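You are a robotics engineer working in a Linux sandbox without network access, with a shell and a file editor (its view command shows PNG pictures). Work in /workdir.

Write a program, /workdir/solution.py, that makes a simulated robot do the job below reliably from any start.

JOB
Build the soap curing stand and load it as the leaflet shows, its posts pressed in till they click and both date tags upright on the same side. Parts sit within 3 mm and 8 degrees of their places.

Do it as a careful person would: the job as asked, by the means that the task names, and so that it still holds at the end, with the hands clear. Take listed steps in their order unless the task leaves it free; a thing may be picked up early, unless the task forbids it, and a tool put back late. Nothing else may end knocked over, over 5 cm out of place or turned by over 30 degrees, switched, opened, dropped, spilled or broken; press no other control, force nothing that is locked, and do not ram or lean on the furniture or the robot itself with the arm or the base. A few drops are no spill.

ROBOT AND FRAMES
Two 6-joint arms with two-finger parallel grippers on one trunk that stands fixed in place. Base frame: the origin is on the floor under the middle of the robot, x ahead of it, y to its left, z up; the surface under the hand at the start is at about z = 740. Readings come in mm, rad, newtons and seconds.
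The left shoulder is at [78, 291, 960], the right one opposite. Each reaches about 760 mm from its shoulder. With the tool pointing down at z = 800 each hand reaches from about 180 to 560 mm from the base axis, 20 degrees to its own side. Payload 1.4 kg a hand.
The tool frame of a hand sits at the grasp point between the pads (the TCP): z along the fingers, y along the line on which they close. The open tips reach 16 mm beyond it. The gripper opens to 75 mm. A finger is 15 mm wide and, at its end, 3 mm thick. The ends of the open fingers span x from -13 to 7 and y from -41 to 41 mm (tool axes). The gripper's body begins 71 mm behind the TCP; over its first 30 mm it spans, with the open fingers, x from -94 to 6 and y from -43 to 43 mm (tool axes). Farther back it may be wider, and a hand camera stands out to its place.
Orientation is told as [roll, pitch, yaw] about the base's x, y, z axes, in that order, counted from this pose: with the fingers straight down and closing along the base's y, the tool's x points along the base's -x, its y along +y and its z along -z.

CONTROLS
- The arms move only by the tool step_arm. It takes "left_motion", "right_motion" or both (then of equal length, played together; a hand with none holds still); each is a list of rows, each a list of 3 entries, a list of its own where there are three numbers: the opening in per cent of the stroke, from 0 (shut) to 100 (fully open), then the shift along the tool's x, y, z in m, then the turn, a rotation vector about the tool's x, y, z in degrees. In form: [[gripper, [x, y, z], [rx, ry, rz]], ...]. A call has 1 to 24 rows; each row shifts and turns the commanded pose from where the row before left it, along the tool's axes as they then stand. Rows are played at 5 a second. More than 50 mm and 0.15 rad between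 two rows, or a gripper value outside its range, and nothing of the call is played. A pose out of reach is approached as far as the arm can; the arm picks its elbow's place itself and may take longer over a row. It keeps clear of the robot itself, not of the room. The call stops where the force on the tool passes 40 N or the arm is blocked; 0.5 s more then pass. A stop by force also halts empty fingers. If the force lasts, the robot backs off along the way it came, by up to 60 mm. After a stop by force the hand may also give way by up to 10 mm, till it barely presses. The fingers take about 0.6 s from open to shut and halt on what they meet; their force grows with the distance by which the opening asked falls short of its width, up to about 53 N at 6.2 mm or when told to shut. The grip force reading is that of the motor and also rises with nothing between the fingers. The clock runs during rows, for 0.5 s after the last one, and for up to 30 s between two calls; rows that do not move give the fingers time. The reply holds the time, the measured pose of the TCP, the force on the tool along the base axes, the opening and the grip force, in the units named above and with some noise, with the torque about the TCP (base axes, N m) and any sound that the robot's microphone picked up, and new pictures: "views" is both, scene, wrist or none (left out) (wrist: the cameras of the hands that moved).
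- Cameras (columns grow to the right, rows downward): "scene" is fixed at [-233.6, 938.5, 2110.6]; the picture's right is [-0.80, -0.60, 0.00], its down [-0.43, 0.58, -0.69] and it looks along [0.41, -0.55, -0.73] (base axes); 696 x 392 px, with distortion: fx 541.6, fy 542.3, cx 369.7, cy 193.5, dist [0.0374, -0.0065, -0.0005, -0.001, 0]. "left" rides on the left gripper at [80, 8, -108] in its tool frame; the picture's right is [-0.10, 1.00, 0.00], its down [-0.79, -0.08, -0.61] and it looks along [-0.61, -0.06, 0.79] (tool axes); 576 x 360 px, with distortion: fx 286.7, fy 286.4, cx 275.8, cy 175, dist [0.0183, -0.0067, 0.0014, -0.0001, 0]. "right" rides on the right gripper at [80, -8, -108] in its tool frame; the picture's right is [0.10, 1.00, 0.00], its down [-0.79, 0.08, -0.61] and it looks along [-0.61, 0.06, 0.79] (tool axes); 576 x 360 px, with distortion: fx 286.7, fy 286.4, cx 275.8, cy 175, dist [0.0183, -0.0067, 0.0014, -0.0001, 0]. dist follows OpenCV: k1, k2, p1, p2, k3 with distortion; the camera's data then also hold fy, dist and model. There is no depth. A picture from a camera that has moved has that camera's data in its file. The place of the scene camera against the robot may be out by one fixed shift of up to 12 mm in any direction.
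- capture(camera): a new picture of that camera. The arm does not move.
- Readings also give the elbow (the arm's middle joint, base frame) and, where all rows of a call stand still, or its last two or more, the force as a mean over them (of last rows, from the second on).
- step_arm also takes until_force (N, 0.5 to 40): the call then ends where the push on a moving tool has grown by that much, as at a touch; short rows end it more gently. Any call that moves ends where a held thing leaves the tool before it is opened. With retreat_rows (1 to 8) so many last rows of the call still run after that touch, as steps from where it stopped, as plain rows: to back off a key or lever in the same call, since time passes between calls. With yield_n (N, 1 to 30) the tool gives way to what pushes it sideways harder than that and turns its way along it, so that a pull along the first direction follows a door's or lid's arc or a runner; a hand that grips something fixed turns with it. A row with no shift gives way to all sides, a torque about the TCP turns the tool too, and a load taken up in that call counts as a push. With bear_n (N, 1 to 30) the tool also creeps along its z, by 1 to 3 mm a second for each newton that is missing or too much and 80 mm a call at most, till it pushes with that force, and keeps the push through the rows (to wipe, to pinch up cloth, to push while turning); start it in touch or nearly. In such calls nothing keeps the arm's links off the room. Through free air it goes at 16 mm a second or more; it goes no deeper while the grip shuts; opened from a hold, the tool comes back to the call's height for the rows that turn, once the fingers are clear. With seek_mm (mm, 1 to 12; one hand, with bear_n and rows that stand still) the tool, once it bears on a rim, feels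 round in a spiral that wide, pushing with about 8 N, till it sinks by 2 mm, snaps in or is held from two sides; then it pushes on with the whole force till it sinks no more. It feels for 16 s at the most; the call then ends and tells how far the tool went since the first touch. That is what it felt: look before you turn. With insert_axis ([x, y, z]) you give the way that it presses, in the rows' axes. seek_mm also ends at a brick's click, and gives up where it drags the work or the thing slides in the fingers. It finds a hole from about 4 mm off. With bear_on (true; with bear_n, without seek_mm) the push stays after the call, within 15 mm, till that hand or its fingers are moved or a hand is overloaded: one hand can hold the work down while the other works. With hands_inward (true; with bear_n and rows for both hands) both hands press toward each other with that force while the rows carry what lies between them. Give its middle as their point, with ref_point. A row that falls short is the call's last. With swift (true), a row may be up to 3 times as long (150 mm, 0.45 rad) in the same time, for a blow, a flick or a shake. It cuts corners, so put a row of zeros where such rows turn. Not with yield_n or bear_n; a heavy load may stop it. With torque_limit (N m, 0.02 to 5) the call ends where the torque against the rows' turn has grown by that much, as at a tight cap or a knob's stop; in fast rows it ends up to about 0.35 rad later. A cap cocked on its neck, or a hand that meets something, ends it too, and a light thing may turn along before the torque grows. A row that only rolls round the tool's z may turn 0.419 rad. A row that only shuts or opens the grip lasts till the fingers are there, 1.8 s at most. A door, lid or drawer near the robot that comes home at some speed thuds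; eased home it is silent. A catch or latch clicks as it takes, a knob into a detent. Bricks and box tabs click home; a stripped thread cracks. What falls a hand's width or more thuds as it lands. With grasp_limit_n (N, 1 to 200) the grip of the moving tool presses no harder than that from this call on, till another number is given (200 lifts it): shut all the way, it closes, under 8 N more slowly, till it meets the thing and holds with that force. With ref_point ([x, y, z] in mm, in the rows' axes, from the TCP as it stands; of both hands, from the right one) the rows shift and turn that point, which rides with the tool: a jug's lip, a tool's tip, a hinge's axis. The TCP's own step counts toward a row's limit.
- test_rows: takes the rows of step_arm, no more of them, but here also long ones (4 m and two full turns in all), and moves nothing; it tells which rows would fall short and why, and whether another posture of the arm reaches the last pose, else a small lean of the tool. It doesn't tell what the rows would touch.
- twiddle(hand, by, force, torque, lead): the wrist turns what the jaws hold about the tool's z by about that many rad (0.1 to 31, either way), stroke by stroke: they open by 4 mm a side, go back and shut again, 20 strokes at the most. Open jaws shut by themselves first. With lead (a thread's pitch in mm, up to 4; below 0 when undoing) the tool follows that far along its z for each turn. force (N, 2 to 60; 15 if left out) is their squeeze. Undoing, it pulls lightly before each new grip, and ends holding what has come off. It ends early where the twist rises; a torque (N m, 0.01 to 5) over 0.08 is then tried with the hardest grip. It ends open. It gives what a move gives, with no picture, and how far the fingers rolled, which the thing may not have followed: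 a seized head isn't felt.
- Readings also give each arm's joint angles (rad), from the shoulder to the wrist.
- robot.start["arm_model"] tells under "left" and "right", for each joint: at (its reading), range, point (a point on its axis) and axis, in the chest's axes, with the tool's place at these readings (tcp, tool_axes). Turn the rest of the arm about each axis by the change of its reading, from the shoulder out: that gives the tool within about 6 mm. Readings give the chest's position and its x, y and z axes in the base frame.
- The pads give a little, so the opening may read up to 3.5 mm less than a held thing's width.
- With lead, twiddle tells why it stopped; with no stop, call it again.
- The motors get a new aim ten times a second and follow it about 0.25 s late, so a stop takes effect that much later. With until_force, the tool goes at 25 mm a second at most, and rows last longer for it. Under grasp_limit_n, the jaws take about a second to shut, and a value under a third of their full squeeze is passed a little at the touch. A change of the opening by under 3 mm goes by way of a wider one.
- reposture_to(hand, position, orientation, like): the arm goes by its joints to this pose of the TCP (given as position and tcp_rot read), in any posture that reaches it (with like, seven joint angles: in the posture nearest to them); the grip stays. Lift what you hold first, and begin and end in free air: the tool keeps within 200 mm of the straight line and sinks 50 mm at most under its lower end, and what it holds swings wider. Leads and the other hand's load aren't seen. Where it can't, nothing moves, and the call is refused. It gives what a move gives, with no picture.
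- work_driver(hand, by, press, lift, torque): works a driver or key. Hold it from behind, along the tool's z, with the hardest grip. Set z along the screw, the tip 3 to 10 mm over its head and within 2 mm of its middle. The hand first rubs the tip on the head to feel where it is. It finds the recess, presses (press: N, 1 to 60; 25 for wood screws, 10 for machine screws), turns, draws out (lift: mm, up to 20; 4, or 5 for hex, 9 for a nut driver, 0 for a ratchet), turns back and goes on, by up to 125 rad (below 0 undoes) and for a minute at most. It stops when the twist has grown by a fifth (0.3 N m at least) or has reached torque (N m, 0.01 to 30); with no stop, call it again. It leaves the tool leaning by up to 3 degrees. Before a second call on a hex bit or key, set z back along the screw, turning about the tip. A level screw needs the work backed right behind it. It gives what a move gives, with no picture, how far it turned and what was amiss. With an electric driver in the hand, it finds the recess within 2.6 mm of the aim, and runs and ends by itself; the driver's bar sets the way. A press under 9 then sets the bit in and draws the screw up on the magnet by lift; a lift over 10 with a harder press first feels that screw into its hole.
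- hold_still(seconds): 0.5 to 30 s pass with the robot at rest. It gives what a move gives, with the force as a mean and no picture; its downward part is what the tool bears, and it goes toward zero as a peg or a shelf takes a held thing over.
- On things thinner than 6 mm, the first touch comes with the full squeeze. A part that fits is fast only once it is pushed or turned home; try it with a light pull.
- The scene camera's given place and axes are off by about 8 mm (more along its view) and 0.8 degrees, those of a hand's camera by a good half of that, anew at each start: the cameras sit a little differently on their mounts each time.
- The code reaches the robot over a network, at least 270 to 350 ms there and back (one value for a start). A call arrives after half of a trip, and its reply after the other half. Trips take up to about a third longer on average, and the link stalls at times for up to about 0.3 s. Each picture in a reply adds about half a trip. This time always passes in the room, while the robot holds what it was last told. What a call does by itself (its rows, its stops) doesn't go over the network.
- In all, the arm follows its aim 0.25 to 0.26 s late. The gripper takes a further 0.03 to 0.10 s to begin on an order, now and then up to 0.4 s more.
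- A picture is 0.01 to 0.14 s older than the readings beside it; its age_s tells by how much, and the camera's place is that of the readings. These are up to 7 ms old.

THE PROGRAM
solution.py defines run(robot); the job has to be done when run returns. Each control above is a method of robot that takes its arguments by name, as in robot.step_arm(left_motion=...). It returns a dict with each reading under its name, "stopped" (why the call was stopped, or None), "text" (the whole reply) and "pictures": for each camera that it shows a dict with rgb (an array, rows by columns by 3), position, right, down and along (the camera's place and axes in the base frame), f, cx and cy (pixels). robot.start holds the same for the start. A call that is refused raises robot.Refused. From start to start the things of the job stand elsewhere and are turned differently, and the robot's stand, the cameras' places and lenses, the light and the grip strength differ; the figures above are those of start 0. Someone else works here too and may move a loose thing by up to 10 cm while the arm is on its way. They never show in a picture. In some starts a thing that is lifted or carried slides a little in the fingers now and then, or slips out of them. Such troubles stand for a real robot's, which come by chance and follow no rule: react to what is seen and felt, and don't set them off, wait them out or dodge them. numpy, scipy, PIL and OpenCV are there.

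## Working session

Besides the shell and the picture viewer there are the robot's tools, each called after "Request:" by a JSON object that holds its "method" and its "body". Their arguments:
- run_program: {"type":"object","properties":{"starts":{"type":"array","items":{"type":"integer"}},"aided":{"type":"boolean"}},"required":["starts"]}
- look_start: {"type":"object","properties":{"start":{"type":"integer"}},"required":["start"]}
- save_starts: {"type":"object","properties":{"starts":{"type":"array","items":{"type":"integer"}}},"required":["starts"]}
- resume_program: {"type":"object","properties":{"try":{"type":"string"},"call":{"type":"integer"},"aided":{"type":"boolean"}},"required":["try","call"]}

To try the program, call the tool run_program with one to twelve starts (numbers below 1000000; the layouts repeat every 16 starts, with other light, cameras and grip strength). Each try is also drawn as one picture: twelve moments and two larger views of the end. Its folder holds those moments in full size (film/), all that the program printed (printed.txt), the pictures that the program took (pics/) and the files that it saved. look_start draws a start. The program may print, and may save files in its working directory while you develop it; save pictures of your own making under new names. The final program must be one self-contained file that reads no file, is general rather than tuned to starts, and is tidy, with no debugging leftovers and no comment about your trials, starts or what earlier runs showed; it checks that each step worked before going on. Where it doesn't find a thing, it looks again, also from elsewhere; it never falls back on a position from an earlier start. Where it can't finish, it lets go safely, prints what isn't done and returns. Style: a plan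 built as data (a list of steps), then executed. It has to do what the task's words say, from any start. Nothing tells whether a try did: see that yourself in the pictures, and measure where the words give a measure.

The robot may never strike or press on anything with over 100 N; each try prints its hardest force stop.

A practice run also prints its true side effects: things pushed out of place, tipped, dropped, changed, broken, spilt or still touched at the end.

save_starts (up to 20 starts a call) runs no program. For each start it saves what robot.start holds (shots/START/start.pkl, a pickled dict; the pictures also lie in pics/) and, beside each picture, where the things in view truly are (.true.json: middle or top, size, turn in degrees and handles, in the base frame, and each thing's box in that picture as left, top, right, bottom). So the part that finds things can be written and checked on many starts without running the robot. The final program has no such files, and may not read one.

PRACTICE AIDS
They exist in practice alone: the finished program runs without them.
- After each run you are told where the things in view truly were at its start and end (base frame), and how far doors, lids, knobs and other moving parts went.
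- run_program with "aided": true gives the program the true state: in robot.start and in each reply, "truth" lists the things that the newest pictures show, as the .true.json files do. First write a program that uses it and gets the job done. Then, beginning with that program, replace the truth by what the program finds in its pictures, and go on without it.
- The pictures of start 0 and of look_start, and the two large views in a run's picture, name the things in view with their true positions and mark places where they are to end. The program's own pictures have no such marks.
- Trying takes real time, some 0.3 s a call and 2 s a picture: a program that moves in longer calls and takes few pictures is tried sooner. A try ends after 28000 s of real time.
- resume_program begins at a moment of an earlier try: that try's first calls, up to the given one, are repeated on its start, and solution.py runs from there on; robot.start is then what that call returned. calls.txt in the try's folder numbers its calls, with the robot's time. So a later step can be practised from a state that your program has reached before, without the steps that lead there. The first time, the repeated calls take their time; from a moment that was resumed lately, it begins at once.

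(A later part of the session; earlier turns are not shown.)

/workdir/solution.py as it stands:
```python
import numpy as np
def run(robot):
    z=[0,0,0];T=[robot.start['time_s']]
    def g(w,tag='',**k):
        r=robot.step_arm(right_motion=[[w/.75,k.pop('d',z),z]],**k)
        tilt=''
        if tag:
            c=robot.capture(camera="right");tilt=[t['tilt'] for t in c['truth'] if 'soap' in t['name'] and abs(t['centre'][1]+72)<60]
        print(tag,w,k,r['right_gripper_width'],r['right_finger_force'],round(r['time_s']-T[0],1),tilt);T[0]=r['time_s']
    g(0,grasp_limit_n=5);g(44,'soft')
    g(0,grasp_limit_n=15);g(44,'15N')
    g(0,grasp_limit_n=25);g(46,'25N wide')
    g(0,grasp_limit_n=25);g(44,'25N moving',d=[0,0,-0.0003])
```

```bash
cd /workdir && sh mk.sh && wc -l src/*.py dev/*.py solution.py && cat mk.sh && cat src/10_geometry.py src/20_arm.py
```

```text
    89 src/10_geometry.py
   190 src/20_arm.py
   124 src/25_shapes.py
   220 src/30_picture.py
   167 src/40_trays.py
   170 src/45_search.py
    99 src/50_room.py
   236 src/60_planner.py
   242 src/70_scene.py
   326 src/80_job.py
    41 src/90_plan.py
    24 dev/a1.py
     6 dev/a2.py
    22 dev/a3.py
    21 dev/a4.py
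     9 dev/a5.py
    20 dev/a6.py
    18 dev/a7.py
    23 dev/cam.py
    18 dev/e1.py
    21 dev/e2.py
    30 dev/e3.py
    63 dev/e4.py
    26 dev/e5.py
     7 dev/ed.py
    35 dev/edge.py
    26 dev/head.py
    16 dev/kc.py
    53 dev/kin.py
    81 dev/lib.py
    15 dev/m1.py
    17 dev/m2.py
    72 dev/m3.py
    16 dev/m4.py
    75 dev/m5.py
    12 dev/m6.py
    19 dev/m7.py
    56 dev/reg.py
   102 dev/reg2.py
    16 dev/sheet.py
     8 dev/show.py
    34 dev/spy.py
     3 dev/t1.py
    16 dev/t10.py
    11 dev/t11.py
     6 dev/t12.py
    42 dev/t13.py
    18 dev/t14.py
    19 dev/t15.py
     6 dev/t16.py
    12 dev/t17.py
    13 dev/t18.py
    12 dev/t19.py
    13 dev/t2.py
    34 dev/t3.py
    21 dev/t4.py
    21 dev/t5.py
    12 dev/t6.py
    13 dev/t7.py
    10 dev/t8.py
    36 dev/t9.py
    49 dev/trace.py
    14 dev/zoom.py
  1987 solution.py
  5233 total
cd /workdir; cat src/*.py dev/spy.py dev/trace.py > solution.py; python -m pyflakes solution.py 2>/dev/null | head; python -c "import solution"
"""Builds the soap curing stand and loads it as the leaflet shows.

Lengths are in mm and poses are 4 x 4 matrices in the robot's base frame. Everything is
found with the two hand cameras. The job itself is the list PLAN at the end of the file.
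"""
import functools
import itertools
from collections import namedtuple

import cv2
import numpy as np


class Trouble(Exception):
    """Something did not work as it should."""


class Dropped(Trouble):
    """A held thing has left the fingers."""


# ------------------------------------------------------------------------------ geometry

X, Y, Z = np.eye(3)
inverse = np.linalg.inv


def norm(vectors):
    return np.linalg.norm(vectors, axis=-1)


def unit(vectors):
    return vectors / (norm(vectors)[..., None] + 1e-12)


def shift(position):
    pose = np.eye(4)
    pose[:3, 3] = position
    return pose


def twist(step):
    """The pose of a step given as three shifts and a rotation vector in rad."""
    pose = shift(step[:3])
    pose[:3, :3] = cv2.Rodrigues(np.array(step[3:], float))[0]
    return pose


def turn(axis, degrees):
    return twist(np.r_[0, 0, 0, axis * np.radians(degrees)])


def difference(start, end):
    """The step that leads from one pose to another, in the axes of the first."""
    step = inverse(start) @ end
    return np.r_[step[:3, 3], cv2.Rodrigues(step[:3, :3].copy())[0].ravel()]


def apart(first, second):
    """Distance and angle in degrees between two poses."""
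    step = difference(first, second)
    return norm(step[:3]), np.degrees(norm(step[3:]))


def carry(pose, points):
    """Points given in a frame, in the frame that its pose is given in."""
    return points @ pose[:3, :3].T + pose[:3, 3]


def heading(vector):
    return np.degrees(np.arctan2(vector[1], vector[0]))


def level(position, yaw):
    return shift(position) @ turn(Z, yaw)


def hand_pose(position, yaw=0, lean=0, roll=0):
    """Fingers down, turned by yaw; a positive lean points them away from the camera."""
    return level(position, yaw) @ turn(X, roll) @ turn(Y, 180 - lean)


def straight(start, end, pace):
    """Poses on the straight way to end, at most pace mm apart."""
    step = difference(start, end)
    count = int(max(norm(step[:3]) / pace, norm(step[3:]) * 300 / pace)) + 1
    return [start @ twist(step * (k + 1) / count) for k in range(count)]


# ---------------------------------------------------------------------------------- arms

UPPER_ARM, FOREARM, FOREARM_BEND = 264.0, np.hypot(60, 245), np.arctan2(60, 245)
WRIST_LINK = 74.0
WRIST_TO_TCP = np.array([44.0, 0.0, 166.3])
JOINT_LOW = np.array([-2.58, -1.535, 0.035, -1.535, 0.035, -2.059])
JOINT_HIGH = np.array([3.01, 2.059, 3.05, 1.535, 3.106, 2.059])
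STROKE = 75.0


def spin(axis, angle):
    """Rotation matrices about a coordinate axis (0, 1, 2) for an array of angles."""
    matrix = np.zeros(np.shape(angle) + (3, 3))
    first, second = (axis + 1) % 3, (axis + 2) % 3
    matrix[..., axis, axis] = 1
    matrix[..., first, first] = matrix[..., second, second] = np.cos(angle)
    matrix[..., second, first] = np.sin(angle)
    matrix[..., first, second] = -np.sin(angle)
    return matrix


class Chain:
    """The kinematics of one arm as drawn. All methods take arrays of joints or poses."""

    def __init__(self, side):
        self.side = side
        self.shoulder = np.array([60.0, 300.0 * side, 960.0])
        self.flange = np.array([[1, 0, 0], [0, 0, -side], [0, side, 0]], float)

    def links(self, joints):
        """Elbow, end of the forearm and wrist."""
        azimuth = -self.side * joints[..., :1]
        pitch = np.cumsum(joints[..., 1:4], axis=-1) - [0, FOREARM_BEND, 0]
        lengths = np.array([UPPER_ARM, FOREARM, WRIST_LINK])
        out = 20 + np.cumsum(lengths * np.sin(pitch), axis=-1)
        up = np.cumsum(lengths * np.cos(pitch), axis=-1)
        return self.shoulder + np.stack([out * np.cos(azimuth), out * np.sin(azimuth), up], -1)

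    def forward(self, joints):
        rotation = (spin(2, -self.side * joints[..., 0]) @ spin(1, joints[..., 1:4].sum(-1))
                    @ spin(0, -self.side * joints[..., 4]) @ spin(1, joints[..., 5]) @ self.flange)
        pose = np.zeros(joints.shape[:-1] + (4, 4))
        pose[..., :3, :3] = rotation
        pose[..., :3, 3] = self.links(joints)[..., 2, :] + rotation @ WRIST_TO_TCP
        pose[..., 3, 3] = 1
        return pose

    def solve(self, pose):
        """The joints for a pose, and by how many mm the arm could stretch farther."""
        rotation = pose[..., :3, :3]
        wrist = pose[..., :3, 3] - rotation @ WRIST_TO_TCP - self.shoulder
        azimuth = np.arctan2(wrist[..., 1], wrist[..., 0])
        local = spin(2, -azimuth) @ rotation
        pitch = np.arctan2(local[..., 0, 2], local[..., 2, 2]) % (2 * np.pi)
        out = norm(wrist[..., :2]) - 20 - WRIST_LINK * np.sin(pitch)
        up = wrist[..., 2] - WRIST_LINK * np.cos(pitch)
        span = np.hypot(out, up)
        bend = np.arccos(np.clip((span ** 2 - UPPER_ARM ** 2 - FOREARM ** 2)
                                 / (2 * UPPER_ARM * FOREARM), -1, 1))
        upper = np.arctan2(out, up) - np.arctan2(FOREARM * np.sin(bend),
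                                                 UPPER_ARM + FOREARM * np.cos(bend))
        elbow = bend + FOREARM_BEND
        local = spin(1, -pitch) @ local
        swing = np.arctan2(local[..., 2, 2], -self.side * local[..., 1, 2])
        local = spin(0, self.side * swing) @ local @ self.flange.T
        joints = np.stack([-self.side * azimuth, upper, elbow, pitch - upper - elbow, swing,
                           np.arctan2(local[..., 0, 2], local[..., 0, 0])], -1)
        return joints, UPPER_ARM + FOREARM - span


def sag(joints):
    """How far the arm's own weight bends its joints, against a middling posture."""
    pitch = np.cumsum(joints[..., 1:4], axis=-1) - [0, FOREARM_BEND, 0]
    lever = np.sin(pitch)
    hand = (1.0 + 0.8 * np.sin(joints[..., 4])) * lever[..., 2]
    bent = np.zeros_like(joints)
    bent[..., 1] = 0.03 * (8.7 * lever[..., 0] + 5.2 * lever[..., 1] + hand - 10)
    bent[..., 2] = 0.2 * (5.2 * lever[..., 1] + hand - 5.5)
    bent[..., 3] = 0.35 * (hand - 0.7)
    return np.radians(bent)


class Arm:
    """One arm. Poses are true ones: the errors of its readings are taken out here.

    error holds the offsets of the six joints, the shift of the shoulder and the step by
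    which the camera sits off its mount.
    """

    def __init__(self, robot, name, side):
        self.robot, self.name, self.side = robot, name, side
        self.chain = Chain(side)
        self.error = np.zeros(15)
        self.note(robot.start)
        self.mount = inverse(self.read) @ camera_pose(robot.start["pictures"][name])
        self.fingertip = None
        self.opening, self.aimed = self.width, self.joints
        self.load, self.hold, self.span = None, None, 0.0
        self.heard = ""

    def note(self, reply):
        roll, pitch, yaw = np.degrees(reply[self.name + "_tcp_rot"])
        self.read = (shift(reply[self.name + "_position"]) @ turn(Z, yaw) @ turn(Y, pitch)
                     @ turn(X, roll) @ turn(Y, 180))
        self.joints = self.chain.solve(self.read)[0]
        self.width = reply[self.name + "_gripper_width"]

    def true(self, joints, error=None):
        error = self.error if error is None else error
        return shift(error[6:9]) @ self.chain.forward(joints + error[:6] + sag(joints))

    @property
    def pose(self):
        return self.true(self.joints)

    @property
    def aim(self):
        """The pose that the last move was meant to reach."""
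        return self.true(self.aimed)

    @property
    def eye(self):
        """The camera's pose in the tool frame."""
        return self.mount @ twist(self.error[9:])

    def solve(self, pose):
        """The joint readings for true poses, and the room left (below 0: out of reach)."""
        joints, stretch = self.chain.solve(shift(-self.error[6:9]) @ pose)
        joints = joints - self.error[:6]
        joints = joints - sag(joints)
        limits = np.minimum(joints - JOINT_LOW, JOINT_HIGH - joints).min(-1)
        elbow = np.maximum(joints[..., 2] - FOREARM_BEND, 0)
        stretch = np.minimum(stretch, (UPPER_ARM + FOREARM) * (1 - np.cos(elbow / 2)))
        return joints, np.minimum(stretch - 4, 150 * (limits - 0.04))

    def send(self, steps, **options):
        """Plays steps of the tool. Returns whether the robot stopped them."""
        grip = float(np.clip(100 * self.opening / STROKE, 0, 100))
        rows = [[grip, (step[:3] / 1000).tolist(), np.degrees(step[3:]).tolist()] for step in steps]
        for first in range(0, len(rows), 24):
            reply = self.robot.step_arm(**{self.name + "_motion": rows[first:first + 24]}, **options)
            self.note(reply)
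            self.heard += str(reply.get("heard") or "")
            if self.load and self.width < self.span / 2:
                raise Dropped(f"the {self.load.name} slipped out of the fingers")
            if reply["stopped"]:
                self.aimed = self.joints
                return True
        return False

    def play(self, way, onward=False, **options):
        """Moves through a list of joint readings. Returns whether the move was stopped.

        A move starts where the arm has got to, which takes out its droop. An onward move
        starts from the last aim instead, so that pushes on something do not pile up.
        """
        poses = [self.chain.forward(self.aimed) if onward else self.read]
        for joints in way:
            poses += straight(poses[-1], self.chain.forward(joints), 43)
        self.aimed = way[-1]
        return self.send([difference(*pair) for pair in zip(poses, poses[1:])], **options)

    def slide(self, pose, pace=20, onward=False, **options):
        """Moves to a pose in a straight line, by pace mm a row."""
        joints, room = self.solve(np.array(straight(self.aim if onward else self.pose, pose, pace)))
        if room[-1] < -9:
            raise Trouble("a place is out of reach")
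        return self.play(joints, onward, **options)

    def settle(self, pose, point, tolerance):
        """Moves to a pose till a point of the tool frame is in its place, seen from above.

        Returns False if something keeps the tool from getting down there.
        """
        for _ in range(4):
            self.slide(pose, pace=5)
            astray = carry(self.pose, point) - carry(pose, point)
            if astray[2] > 4 or norm(astray[:2]) < tolerance:
                break
            pose = shift(max(astray[2] - 1, 0) * Z) @ pose
        return astray[2] <= 4

    def look(self):
        return Picture(self.robot.capture(camera=self.name)["pictures"][self.name], self)

    def grip(self, opening, squeeze=None):
        self.opening = opening
        self.send([np.zeros(6)], **({} if squeeze is None else {"grasp_limit_n": squeeze}))
```

```bash
cd /workdir && cat src/25_shapes.py src/30_picture.py
```

```text
# -------------------------------------------------------------------------------- shapes
# An edge sample is a row of a point, the normals of its two faces and a kind.

OUTLINE, RIM = 0, 1
Shape = namedtuple("Shape", "edges boxes rounding")
TABLE_Z, MAT_Z = 740.0, 746.0
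POCKETS_Y = (121.1, 78.6, 36.05, -36.05, -78.6, -121.1)
HOLES = {"back left": (34, 162.1), "back right": (34, -162.1),
         "front left": (-34, 162.1), "front right": (-34, -162.1)}
SLOT_X, POCKET_DEPTH, SLOT_DEPTH = -36.1, 12.0, 12.0
TRAY_TOP = {"base": 30.0, "deck": 20.0}
PLATE_TOP = {"base": 18.0, "deck": 8.0}
SOAP_HALF, TAG_HALF = np.array([35.0, 11.0, 25.0]), np.array([1.5, 20.0, 20.0])
POST_BODY, POST_PEG = 82.0, 12.0
CORNERS = np.array(list(itertools.product((-1, 1), repeat=3)))


def edge(start, end, face, other, kind, spacing, least=1):
    start, end = np.array(start, float), np.array(end, float)
    length = norm(end - start)
    count = max(least, int(length / spacing))
    margin = min(1.0 / length, 0.5)
    along = margin + (np.arange(count) + 0.5) / count * (1 - 2 * margin)
    return np.c_[start + (end - start) * along[:, None], np.tile(np.r_[face, other, kind], (count, 1))]


def box_edges(centre, half, spacing):
    found = []
    for k, a, b in itertools.product(range(3), (-1, 1), (-1, 1)):
        along, face, other = np.eye(3)[k], a * np.eye(3)[k - 1], b * np.eye(3)[k - 2]
        middle = centre + (face + other) * half
        found.append(edge(middle - along * half, middle + along * half, face, other, OUTLINE, spacing,
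                          least=12 * bool(along @ half > 9) or 1))
    return np.vstack(found)


def recess_edges(centre, half, spacing):
    return np.vstack([edge(centre + (out - along) * half, centre + (out + along) * half, Z, -out, RIM, spacing)
                      for out, along in ((X, Y), (-X, Y), (Y, X), (-Y, X))])


def spokes(count):
    angle = np.arange(count) * 2 * np.pi / count
    return np.c_[np.cos(angle), np.sin(angle), np.zeros(count)]


def tray_shape(name):
    plate, top = PLATE_TOP[name], TRAY_TOP[name]
    boxes = [(plate / 2 * Z, np.array([50, 178, plate / 2])), (top / 2 * Z, np.array([46, 141, top / 2]))]
    edges = [box_edges(centre, half, 8) for centre, half in boxes]
    edges += [recess_edges(np.array([0, y, top]), np.array([36.3, 12.3, 0]), 5.5) for y in POCKETS_Y]
    edges.append(recess_edges(np.array([SLOT_X, 0, top]), np.array([2.1, 21, 0]), 4))
    for x, y in HOLES.values():
        out = spokes(20)
        edges.append(np.c_[[x, y, plate] + out * (6.0 if name == "deck" else 5.4),
                           np.tile(Z, (20, 1)), -out, np.full(20, RIM)])
    if name == "deck":
        boxes.append((39 * Z, np.array([25.0, 5.0, 19.0])))
    return Shape(np.vstack(edges), boxes, 0.0)


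def block_shape(half, rounding, spacing):
    return Shape(box_edges(np.zeros(3), half - rounding, spacing), [(np.zeros(3), half)], rounding)


def post_shape():
    """A post about its middle: chamfered peg below, pointed peg above."""
    end = POST_BODY / 2
    parts = [[(0, -end - POST_PEG), (3.6, -end - POST_PEG), (5, -end - POST_PEG + 2), (5, -end)],
             [(0, -end), (9, -end), (9, end), (0, end)],
             [(5, end), (5, end + 7), (2.8, end + POST_PEG), (0, end + POST_PEG)]]
    edges = []
    for part, out in itertools.product(parts, spokes(16)):
        sides = [carry(turn(Z, half), out) for half in (-11.25, 11.25)]
        before = None
        for (r0, z0), (r1, z1) in zip(part, part[1:]):
            face, *facets = (unit(radial * (z1 - z0) - Z * (r1 - r0)) for radial in [out] + sides)
            if z1 > z0:
                edges.append(edge(out * r0 + Z * z0, out * r1 + Z * z1, *facets, OUTLINE, 4 if r0 > 8 else 1.6))
            if before is not None:
                edges.append(np.r_[out * r0 + Z * z0, before, face, OUTLINE][None])
            before = face
    boxes = [(np.zeros(3), np.array([7.0, 8.5, end])), (np.zeros(3), np.array([2.0, 2.5, end + POST_PEG]))]
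    return Shape(np.vstack(edges), boxes, 0.0)


SHAPES = {"base": tray_shape("base"), "deck": tray_shape("deck"), "post": post_shape(),
          "soap": block_shape(SOAP_HALF, 1.2, 4.5), "tag": block_shape(TAG_HALF, 0.3, 2.5)}


def finger_points(opening):
    """Points on the outlines of both fingers, in the tool frame."""
    points = []
    for z, thickness in ((16, 2.5), (6, 3.5), (-4, 5), (-15, 6.7), (-27, 12), (-40, 18), (-53, 24), (-71, 24)):
        far = -7 - (16 - z)
        for x in np.linspace(7.5, far, 2 + int((16 - z) / 17)):
            points += [(x, side * (opening / 2 + out), z) for side in (-1, 1) for out in (0, thickness)]
    return np.array(points)


class Thing:
    """A part of the job: its kind (a key of SHAPES), colour and last known pose."""

    def __init__(self, kind, colour, pose):
        self.kind, self.colour, self.pose = kind, colour, pose
        self.shape = SHAPES[kind]
        self.seat, self.failures = None, []

    @property
    def position(self):
        return self.pose[:3, 3]

    @property
    def name(self):
        return f"{self.colour} {self.kind}" if self.kind in ("soap", "tag") else self.kind

    def covers(self, points, margin):
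        """Which points lie above or below the thing, or within a margin of it."""
        corners = np.vstack([centre + half * CORNERS for centre, half in self.shape.boxes])
        middle, size, yaw = cv2.minAreaRect(carry(self.pose, corners)[:, :2].astype(np.float32))
        local = (points[..., :2] - middle) @ turn(Z, yaw)[:2, :2]
        return np.all(abs(local) < np.array(size) / 2 + margin, -1)


# ------------------------------------------------------------------------------ pictures

# Logs of red over green and of green over blue. Charcoal is a grey darker than what is round it.
COLOURS = {"grey": (0.04, 0.12), "charcoal": (0.17, 0.2), "clay": (-0.13, 0.35), "rose": (0.36, 0.03),
           "honey": (0.27, 1.05), "blue": (-0.25, -0.15), "orange": (0.36, 0.7), "wood": (0.27, 0.42),
           "brown": (0.42, 0.4)}
UNSEEN, GREY, CHARCOAL = -1, 0, 1


def unlike(logs, colour):
    """How far the logs of colours are from a named colour, which pales in bright light."""
    red, green, blue = np.moveaxis(logs, -1, 0)
    strength = 1 - 0.7 * (green - 4.95).clip(0)
    return np.hypot(red - green - strength * COLOURS[colour][0], 0.7 * (green - blue - strength * COLOURS[colour][1]))


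def camera_pose(shot):
    left, _, right = np.linalg.svd(np.array([shot["right"], shot["down"], shot["along"]]).T)
    pose = shift(shot["position"])
    pose[:3, :3] = left @ right
    return pose


class Picture:
    """A picture of a hand camera, with the pose that it was taken from."""

    def __init__(self, shot, arm):
        self.arm, self.width = arm, arm.width
        self.joints = arm.chain.solve(camera_pose(shot) @ inverse(arm.mount))[0]
        self.rgb = cv2.GaussianBlur(np.asarray(shot["rgb"], np.uint8), (0, 0), 0.6)
        self.focal = np.array([shot["f"], shot.get("fy", shot["f"])])
        self.centre = np.array([shot["cx"], shot["cy"]])
        self.dist = np.array(shot.get("dist", np.zeros(5)), float)
        self.size = np.array(self.rgb.shape[1::-1])
        self.update()

    def update(self):
        """Works out the camera's pose, and which pixels the hand covers."""
        self.tool = self.arm.true(self.joints)
        self.pose = self.tool @ self.arm.eye
        self.hand = np.zeros(self.rgb.shape[:2], np.uint8)
        fingers = finger_points(self.width + 0.01)
        body = np.array(list(itertools.product((7, -94), (-46, 46), (-66, -100))), float)
        for part in (fingers[fingers[:, 1] > 0], fingers[fingers[:, 1] < 0], body):
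            pixels = self.project(carry(self.tool, part))
            cv2.fillConvexPoly(self.hand, cv2.convexHull(pixels.round().astype(np.int32)), 1)
        self.hand = cv2.dilate(self.hand, np.ones((9, 9), np.uint8))

    def local(self, points):
        return (points - self.pose[:3, 3]) @ self.pose[:3, :3]

    def project(self, points):
        local = self.local(points)
        x, y = np.moveaxis(local[..., :2] / np.maximum(local[..., 2:], 1), -1, 0).clip(-4, 4)
        k1, k2, p1, p2 = self.dist[:4]
        r2 = np.minimum(x * x + y * y, 2)
        radial = 1 + k1 * r2 + k2 * r2 * r2
        return self.centre + self.focal * np.stack([x * radial + 2 * p1 * x * y + p2 * (r2 + 2 * x * x),
                                                    y * radial + p1 * (r2 + 2 * y * y) + 2 * p2 * x * y], -1)

    def sees(self, points, pixels):
        """Which points lie in the picture and not behind the hand."""
        inside = np.all((pixels > 2) & (pixels < self.size - 3), -1) & (self.local(points)[..., 2] > 20)
        whole = np.where(inside[..., None], pixels, 0).round().astype(int)
        in_tool = (points - self.tool[:3, 3]) @ self.tool[:3, :3]
        between = (abs(in_tool[..., 1]) < self.width / 2 + 2) & (self.width > 14) & (in_tool[..., 2] > -60)
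        return inside & ((self.hand[whole[..., 1], whole[..., 0]] == 0) | (in_tool[..., 0] > 9) | between)

    def colours(self, pixels):
        """The colours at a two-dimensional array of pixels."""
        pixels = pixels.astype(np.float32)
        return cv2.remap(self.rgb, pixels[..., 0], pixels[..., 1], cv2.INTER_LINEAR,
                         borderMode=cv2.BORDER_REPLICATE).astype(np.float32)

    def named(self):
        """The number of the nearest named colour of each pixel."""
        logs = np.log(self.rgb.astype(np.float32) + 6)
        distances = [unlike(logs, colour) for colour in COLOURS]
        distances[CHARCOAL] += (logs[..., 1] > 4.8)
        named = np.argmin(distances, 0).astype(np.int8)
        around = cv2.morphologyEx(logs[..., 1], cv2.MORPH_CLOSE, np.ones((91, 91), np.uint8))
        dark = (around - logs[..., 1] > 0.42) & (logs[..., 1] < 4.65)
        return np.where(named <= CHARCOAL, dark, named)

    def labels(self, points):
        """The number of the named colour at each point, or UNSEEN."""
        pixels = self.project(points)
        seen = self.sees(points, pixels)
        columns, rows = pixels[seen].round().astype(int).T
        found = np.full(seen.shape, UNSEEN, np.int8)
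        found[seen] = self.named[rows, columns]
        return found


def hidden(eye, points, boxes, inset=0.3):
    """Which points have one of the boxes between them and the eye."""
    found = np.zeros(len(points), bool)
    way = eye - points + 1e-9
    for centre, half in boxes:
        low, high = (centre - half + inset - points) / way, (centre + half - inset - points) / way
        enter, leave = np.minimum(low, high).max(1), np.maximum(low, high).min(1)
        found |= (leave > np.maximum(enter, 0)) & (enter < 1)
    return found


def visible_edges(picture, thing, pose, others=()):
    """Points on the edges that the picture shows of a thing, their outward normals and kinds."""
    edges, boxes, rounding = thing.shape
    if thing.kind == "post":
        pose = pose @ turn(Z, heading(carry(inverse(pose), picture.pose[:3, 3])))
    eye = carry(inverse(pose), picture.pose[:3, 3])
    way = eye - edges[:, :3]
    front, back = (way * edges[:, 3:6]).sum(1) > 0, (way * edges[:, 6:9]).sum(1) > 0
    edges = edges[np.where(edges[:, 9] == RIM, front, front != back)]
    points, kinds = edges[:, :3], edges[:, 9]
    normals = unit(np.cross(np.cross(edges[:, 3:6], edges[:, 6:9]), points - eye))
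    outward = edges[:, 6:9] + edges[:, 3:6] * (kinds == OUTLINE)[:, None]
    normals *= np.sign((normals * outward).sum(1))[:, None]
    points = points + rounding * normals
    keep = np.ones(len(points), bool)
    if len(boxes) > 1:
        keep = ~hidden(eye, points, boxes) & ((kinds == RIM) | ~hidden(2 * points - eye, points, boxes))
    points, normals, kinds = carry(pose, points[keep]), normals[keep] @ pose[:3, :3].T, kinds[keep]
    keep = picture.sees(points, picture.project(points))
    for other in others:
        back = inverse(other.pose)
        keep &= ~hidden(carry(back, picture.pose[:3, 3]), carry(back, points), other.shape.boxes)
    return points[keep], normals[keep], kinds[keep]


def edge_strength(rgb, thing, kinds):
    """How much the colours along lines across a thing's edges look like leaving it, at each step."""
    logs = np.log(rgb + 6)
    if thing.kind in TRAY_TOP:
        like = logs[..., 0] - logs[..., 2] * (kinds == OUTLINE)[:, None]
        return 0.95 * (like[:, 2:-6] - like[:, 6:-2])
    away, light = unlike(logs, thing.colour), logs[..., 1]
    own = (2.5 - away[:, :-8] / 0.12).clip(0, 1)
    if thing.colour == "charcoal":
        away, own = away + 0.7 * light, own * ((4.8 - light[:, :-8]) / 0.2).clip(0, 1)
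    rise = np.sqrt((away[:, 6:-2] - away[:, 2:-6]).clip(0) * (away[:, 8:] - away[:, :-8]).clip(0))
    shading = (abs(light[:, 2:-6] - light[:, 6:-2]) - 0.03).clip(0, 0.2)
    return own * (rise + shading * (0.5 if thing.kind == "post" else 0.2))


def match_edges(picture, thing, pixels, across, kinds, reach):
    """How far outward each edge lies from where it is expected (pixels), and how clear it is."""
    steps = np.arange(-reach - 2, reach + 2.01, 0.5)
    line = pixels[:, None] + across[:, None] * steps[:, None]
    along = across[:, None, ::-1] * [1.3, -1.3]
    rgb = sum(picture.colours(line + k * along) for k in (-1, 0, 1)) / 3
    drop = edge_strength(rgb, thing, kinds)
    slope = norm(rgb[:, 4:-2] - rgb[:, 2:-4])
    peak = (slope[:, 1:-1] >= slope[:, :-2]) & (slope[:, 1:-1] > slope[:, 2:])
    merit = peak * np.sqrt(drop.clip(0, 0.5)) * np.exp(-0.8 * (steps[4:-4] / reach) ** 2)
    best, rows = merit.argmax(1), np.arange(len(pixels))
    before, top, after = (slope[rows, best + k] for k in range(3))
    offset = steps[best + 4] + 0.25 * (before - after) / np.minimum(before - 2 * top + after, -1e-6)
    clear = np.clip((drop[rows, best] - 0.02) / 0.1, 0, 1) * (merit.max(1) > 0)
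    return offset.clip(-reach, reach), clear


Fit = namedtuple("Fit", "pose support samples information")


def moved(pose, step):
    """A pose shifted and turned about its own origin, both along the base frame's axes."""
    return shift(pose[:3, 3] + step[:3]) @ twist(np.r_[0, 0, 0, step[3:]]) @ shift(-pose[:3, 3]) @ pose


def step_between(start, end):
    return np.r_[end[:3, 3] - start[:3, 3], cv2.Rodrigues(end[:3, :3] @ start[:3, :3].T)[0].ravel()]


def spread(along, degrees, axes=np.eye(3)):
    """The information matrix of a pose known to so many mm and degrees along the given axes."""
    sigma = np.r_[np.broadcast_to(along, 3), np.radians(np.broadcast_to(degrees, 3))]
    both = np.kron(np.eye(2), axes)
    return both @ np.diag(sigma ** -2.0) @ both.T


def fit_edges(pictures, thing, start, prior, reaches, others=(), expected=None):
    """Moves the thing's model from start onto its edges in the pictures.

    prior holds it to the expected pose. Each of several pictures may be off by a pixel or
    two. support counts the edge samples that agree in the end.
    """
    pose, expected, size = start, start if expected is None else expected, 6 + 2 * len(pictures)
    stiffness, slips = np.eye(size) * (0.5 if len(pictures) > 1 else 1e6), np.zeros(size - 6)
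    stiffness[:6, :6] = prior
    for reach in reaches:
        rows, offsets, weights = [np.zeros((0, size))], [[]], [[]]
        for k, picture in enumerate(pictures):
            points, normals, kinds = visible_edges(picture, thing, pose, others)
            if len(points):
                across, own = (normals @ picture.pose[:3, :3])[:, :2], slice(2 * k, 2 * k + 2)
                scale = picture.focal[0] / picture.local(points)[:, 2] / norm(across)
                row = np.zeros((len(points), size))
                row[:, :6] = np.c_[normals, np.cross(points - pose[:3, 3], normals)] * scale[:, None]
                row[:, 6:][:, own] = unit(across)
                offset, clear = match_edges(picture, thing, picture.project(points) + slips[own], unit(across),
                                            kinds, reach)
                rows.append(row)
                offsets.append(offset)
                weights.append(clear)
        rows, offsets, weights = np.vstack(rows), np.concatenate(offsets), np.concatenate(weights)
        astray, step = np.r_[step_between(expected, pose), slips], np.zeros(size)
        for k in range(4):
            weighted = rows.T * (0.3 * weights / (1 + ((offsets - rows @ step) * (2 + k) / reach) ** 2))
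            step = np.linalg.solve(weighted @ rows + stiffness, weighted @ offsets - stiffness @ astray)
        pose, slips = moved(pose, step[:6]), slips + step[6:]
    agreed = weights * np.exp(-0.5 * ((offsets - rows @ step) / max(0.6, 0.25 * reach)) ** 2)
    return Fit(pose, agreed.sum(), len(agreed), (weighted @ rows)[:6, :6])


def share(fit):
    return fit.support / max(fit.samples, 12)
```

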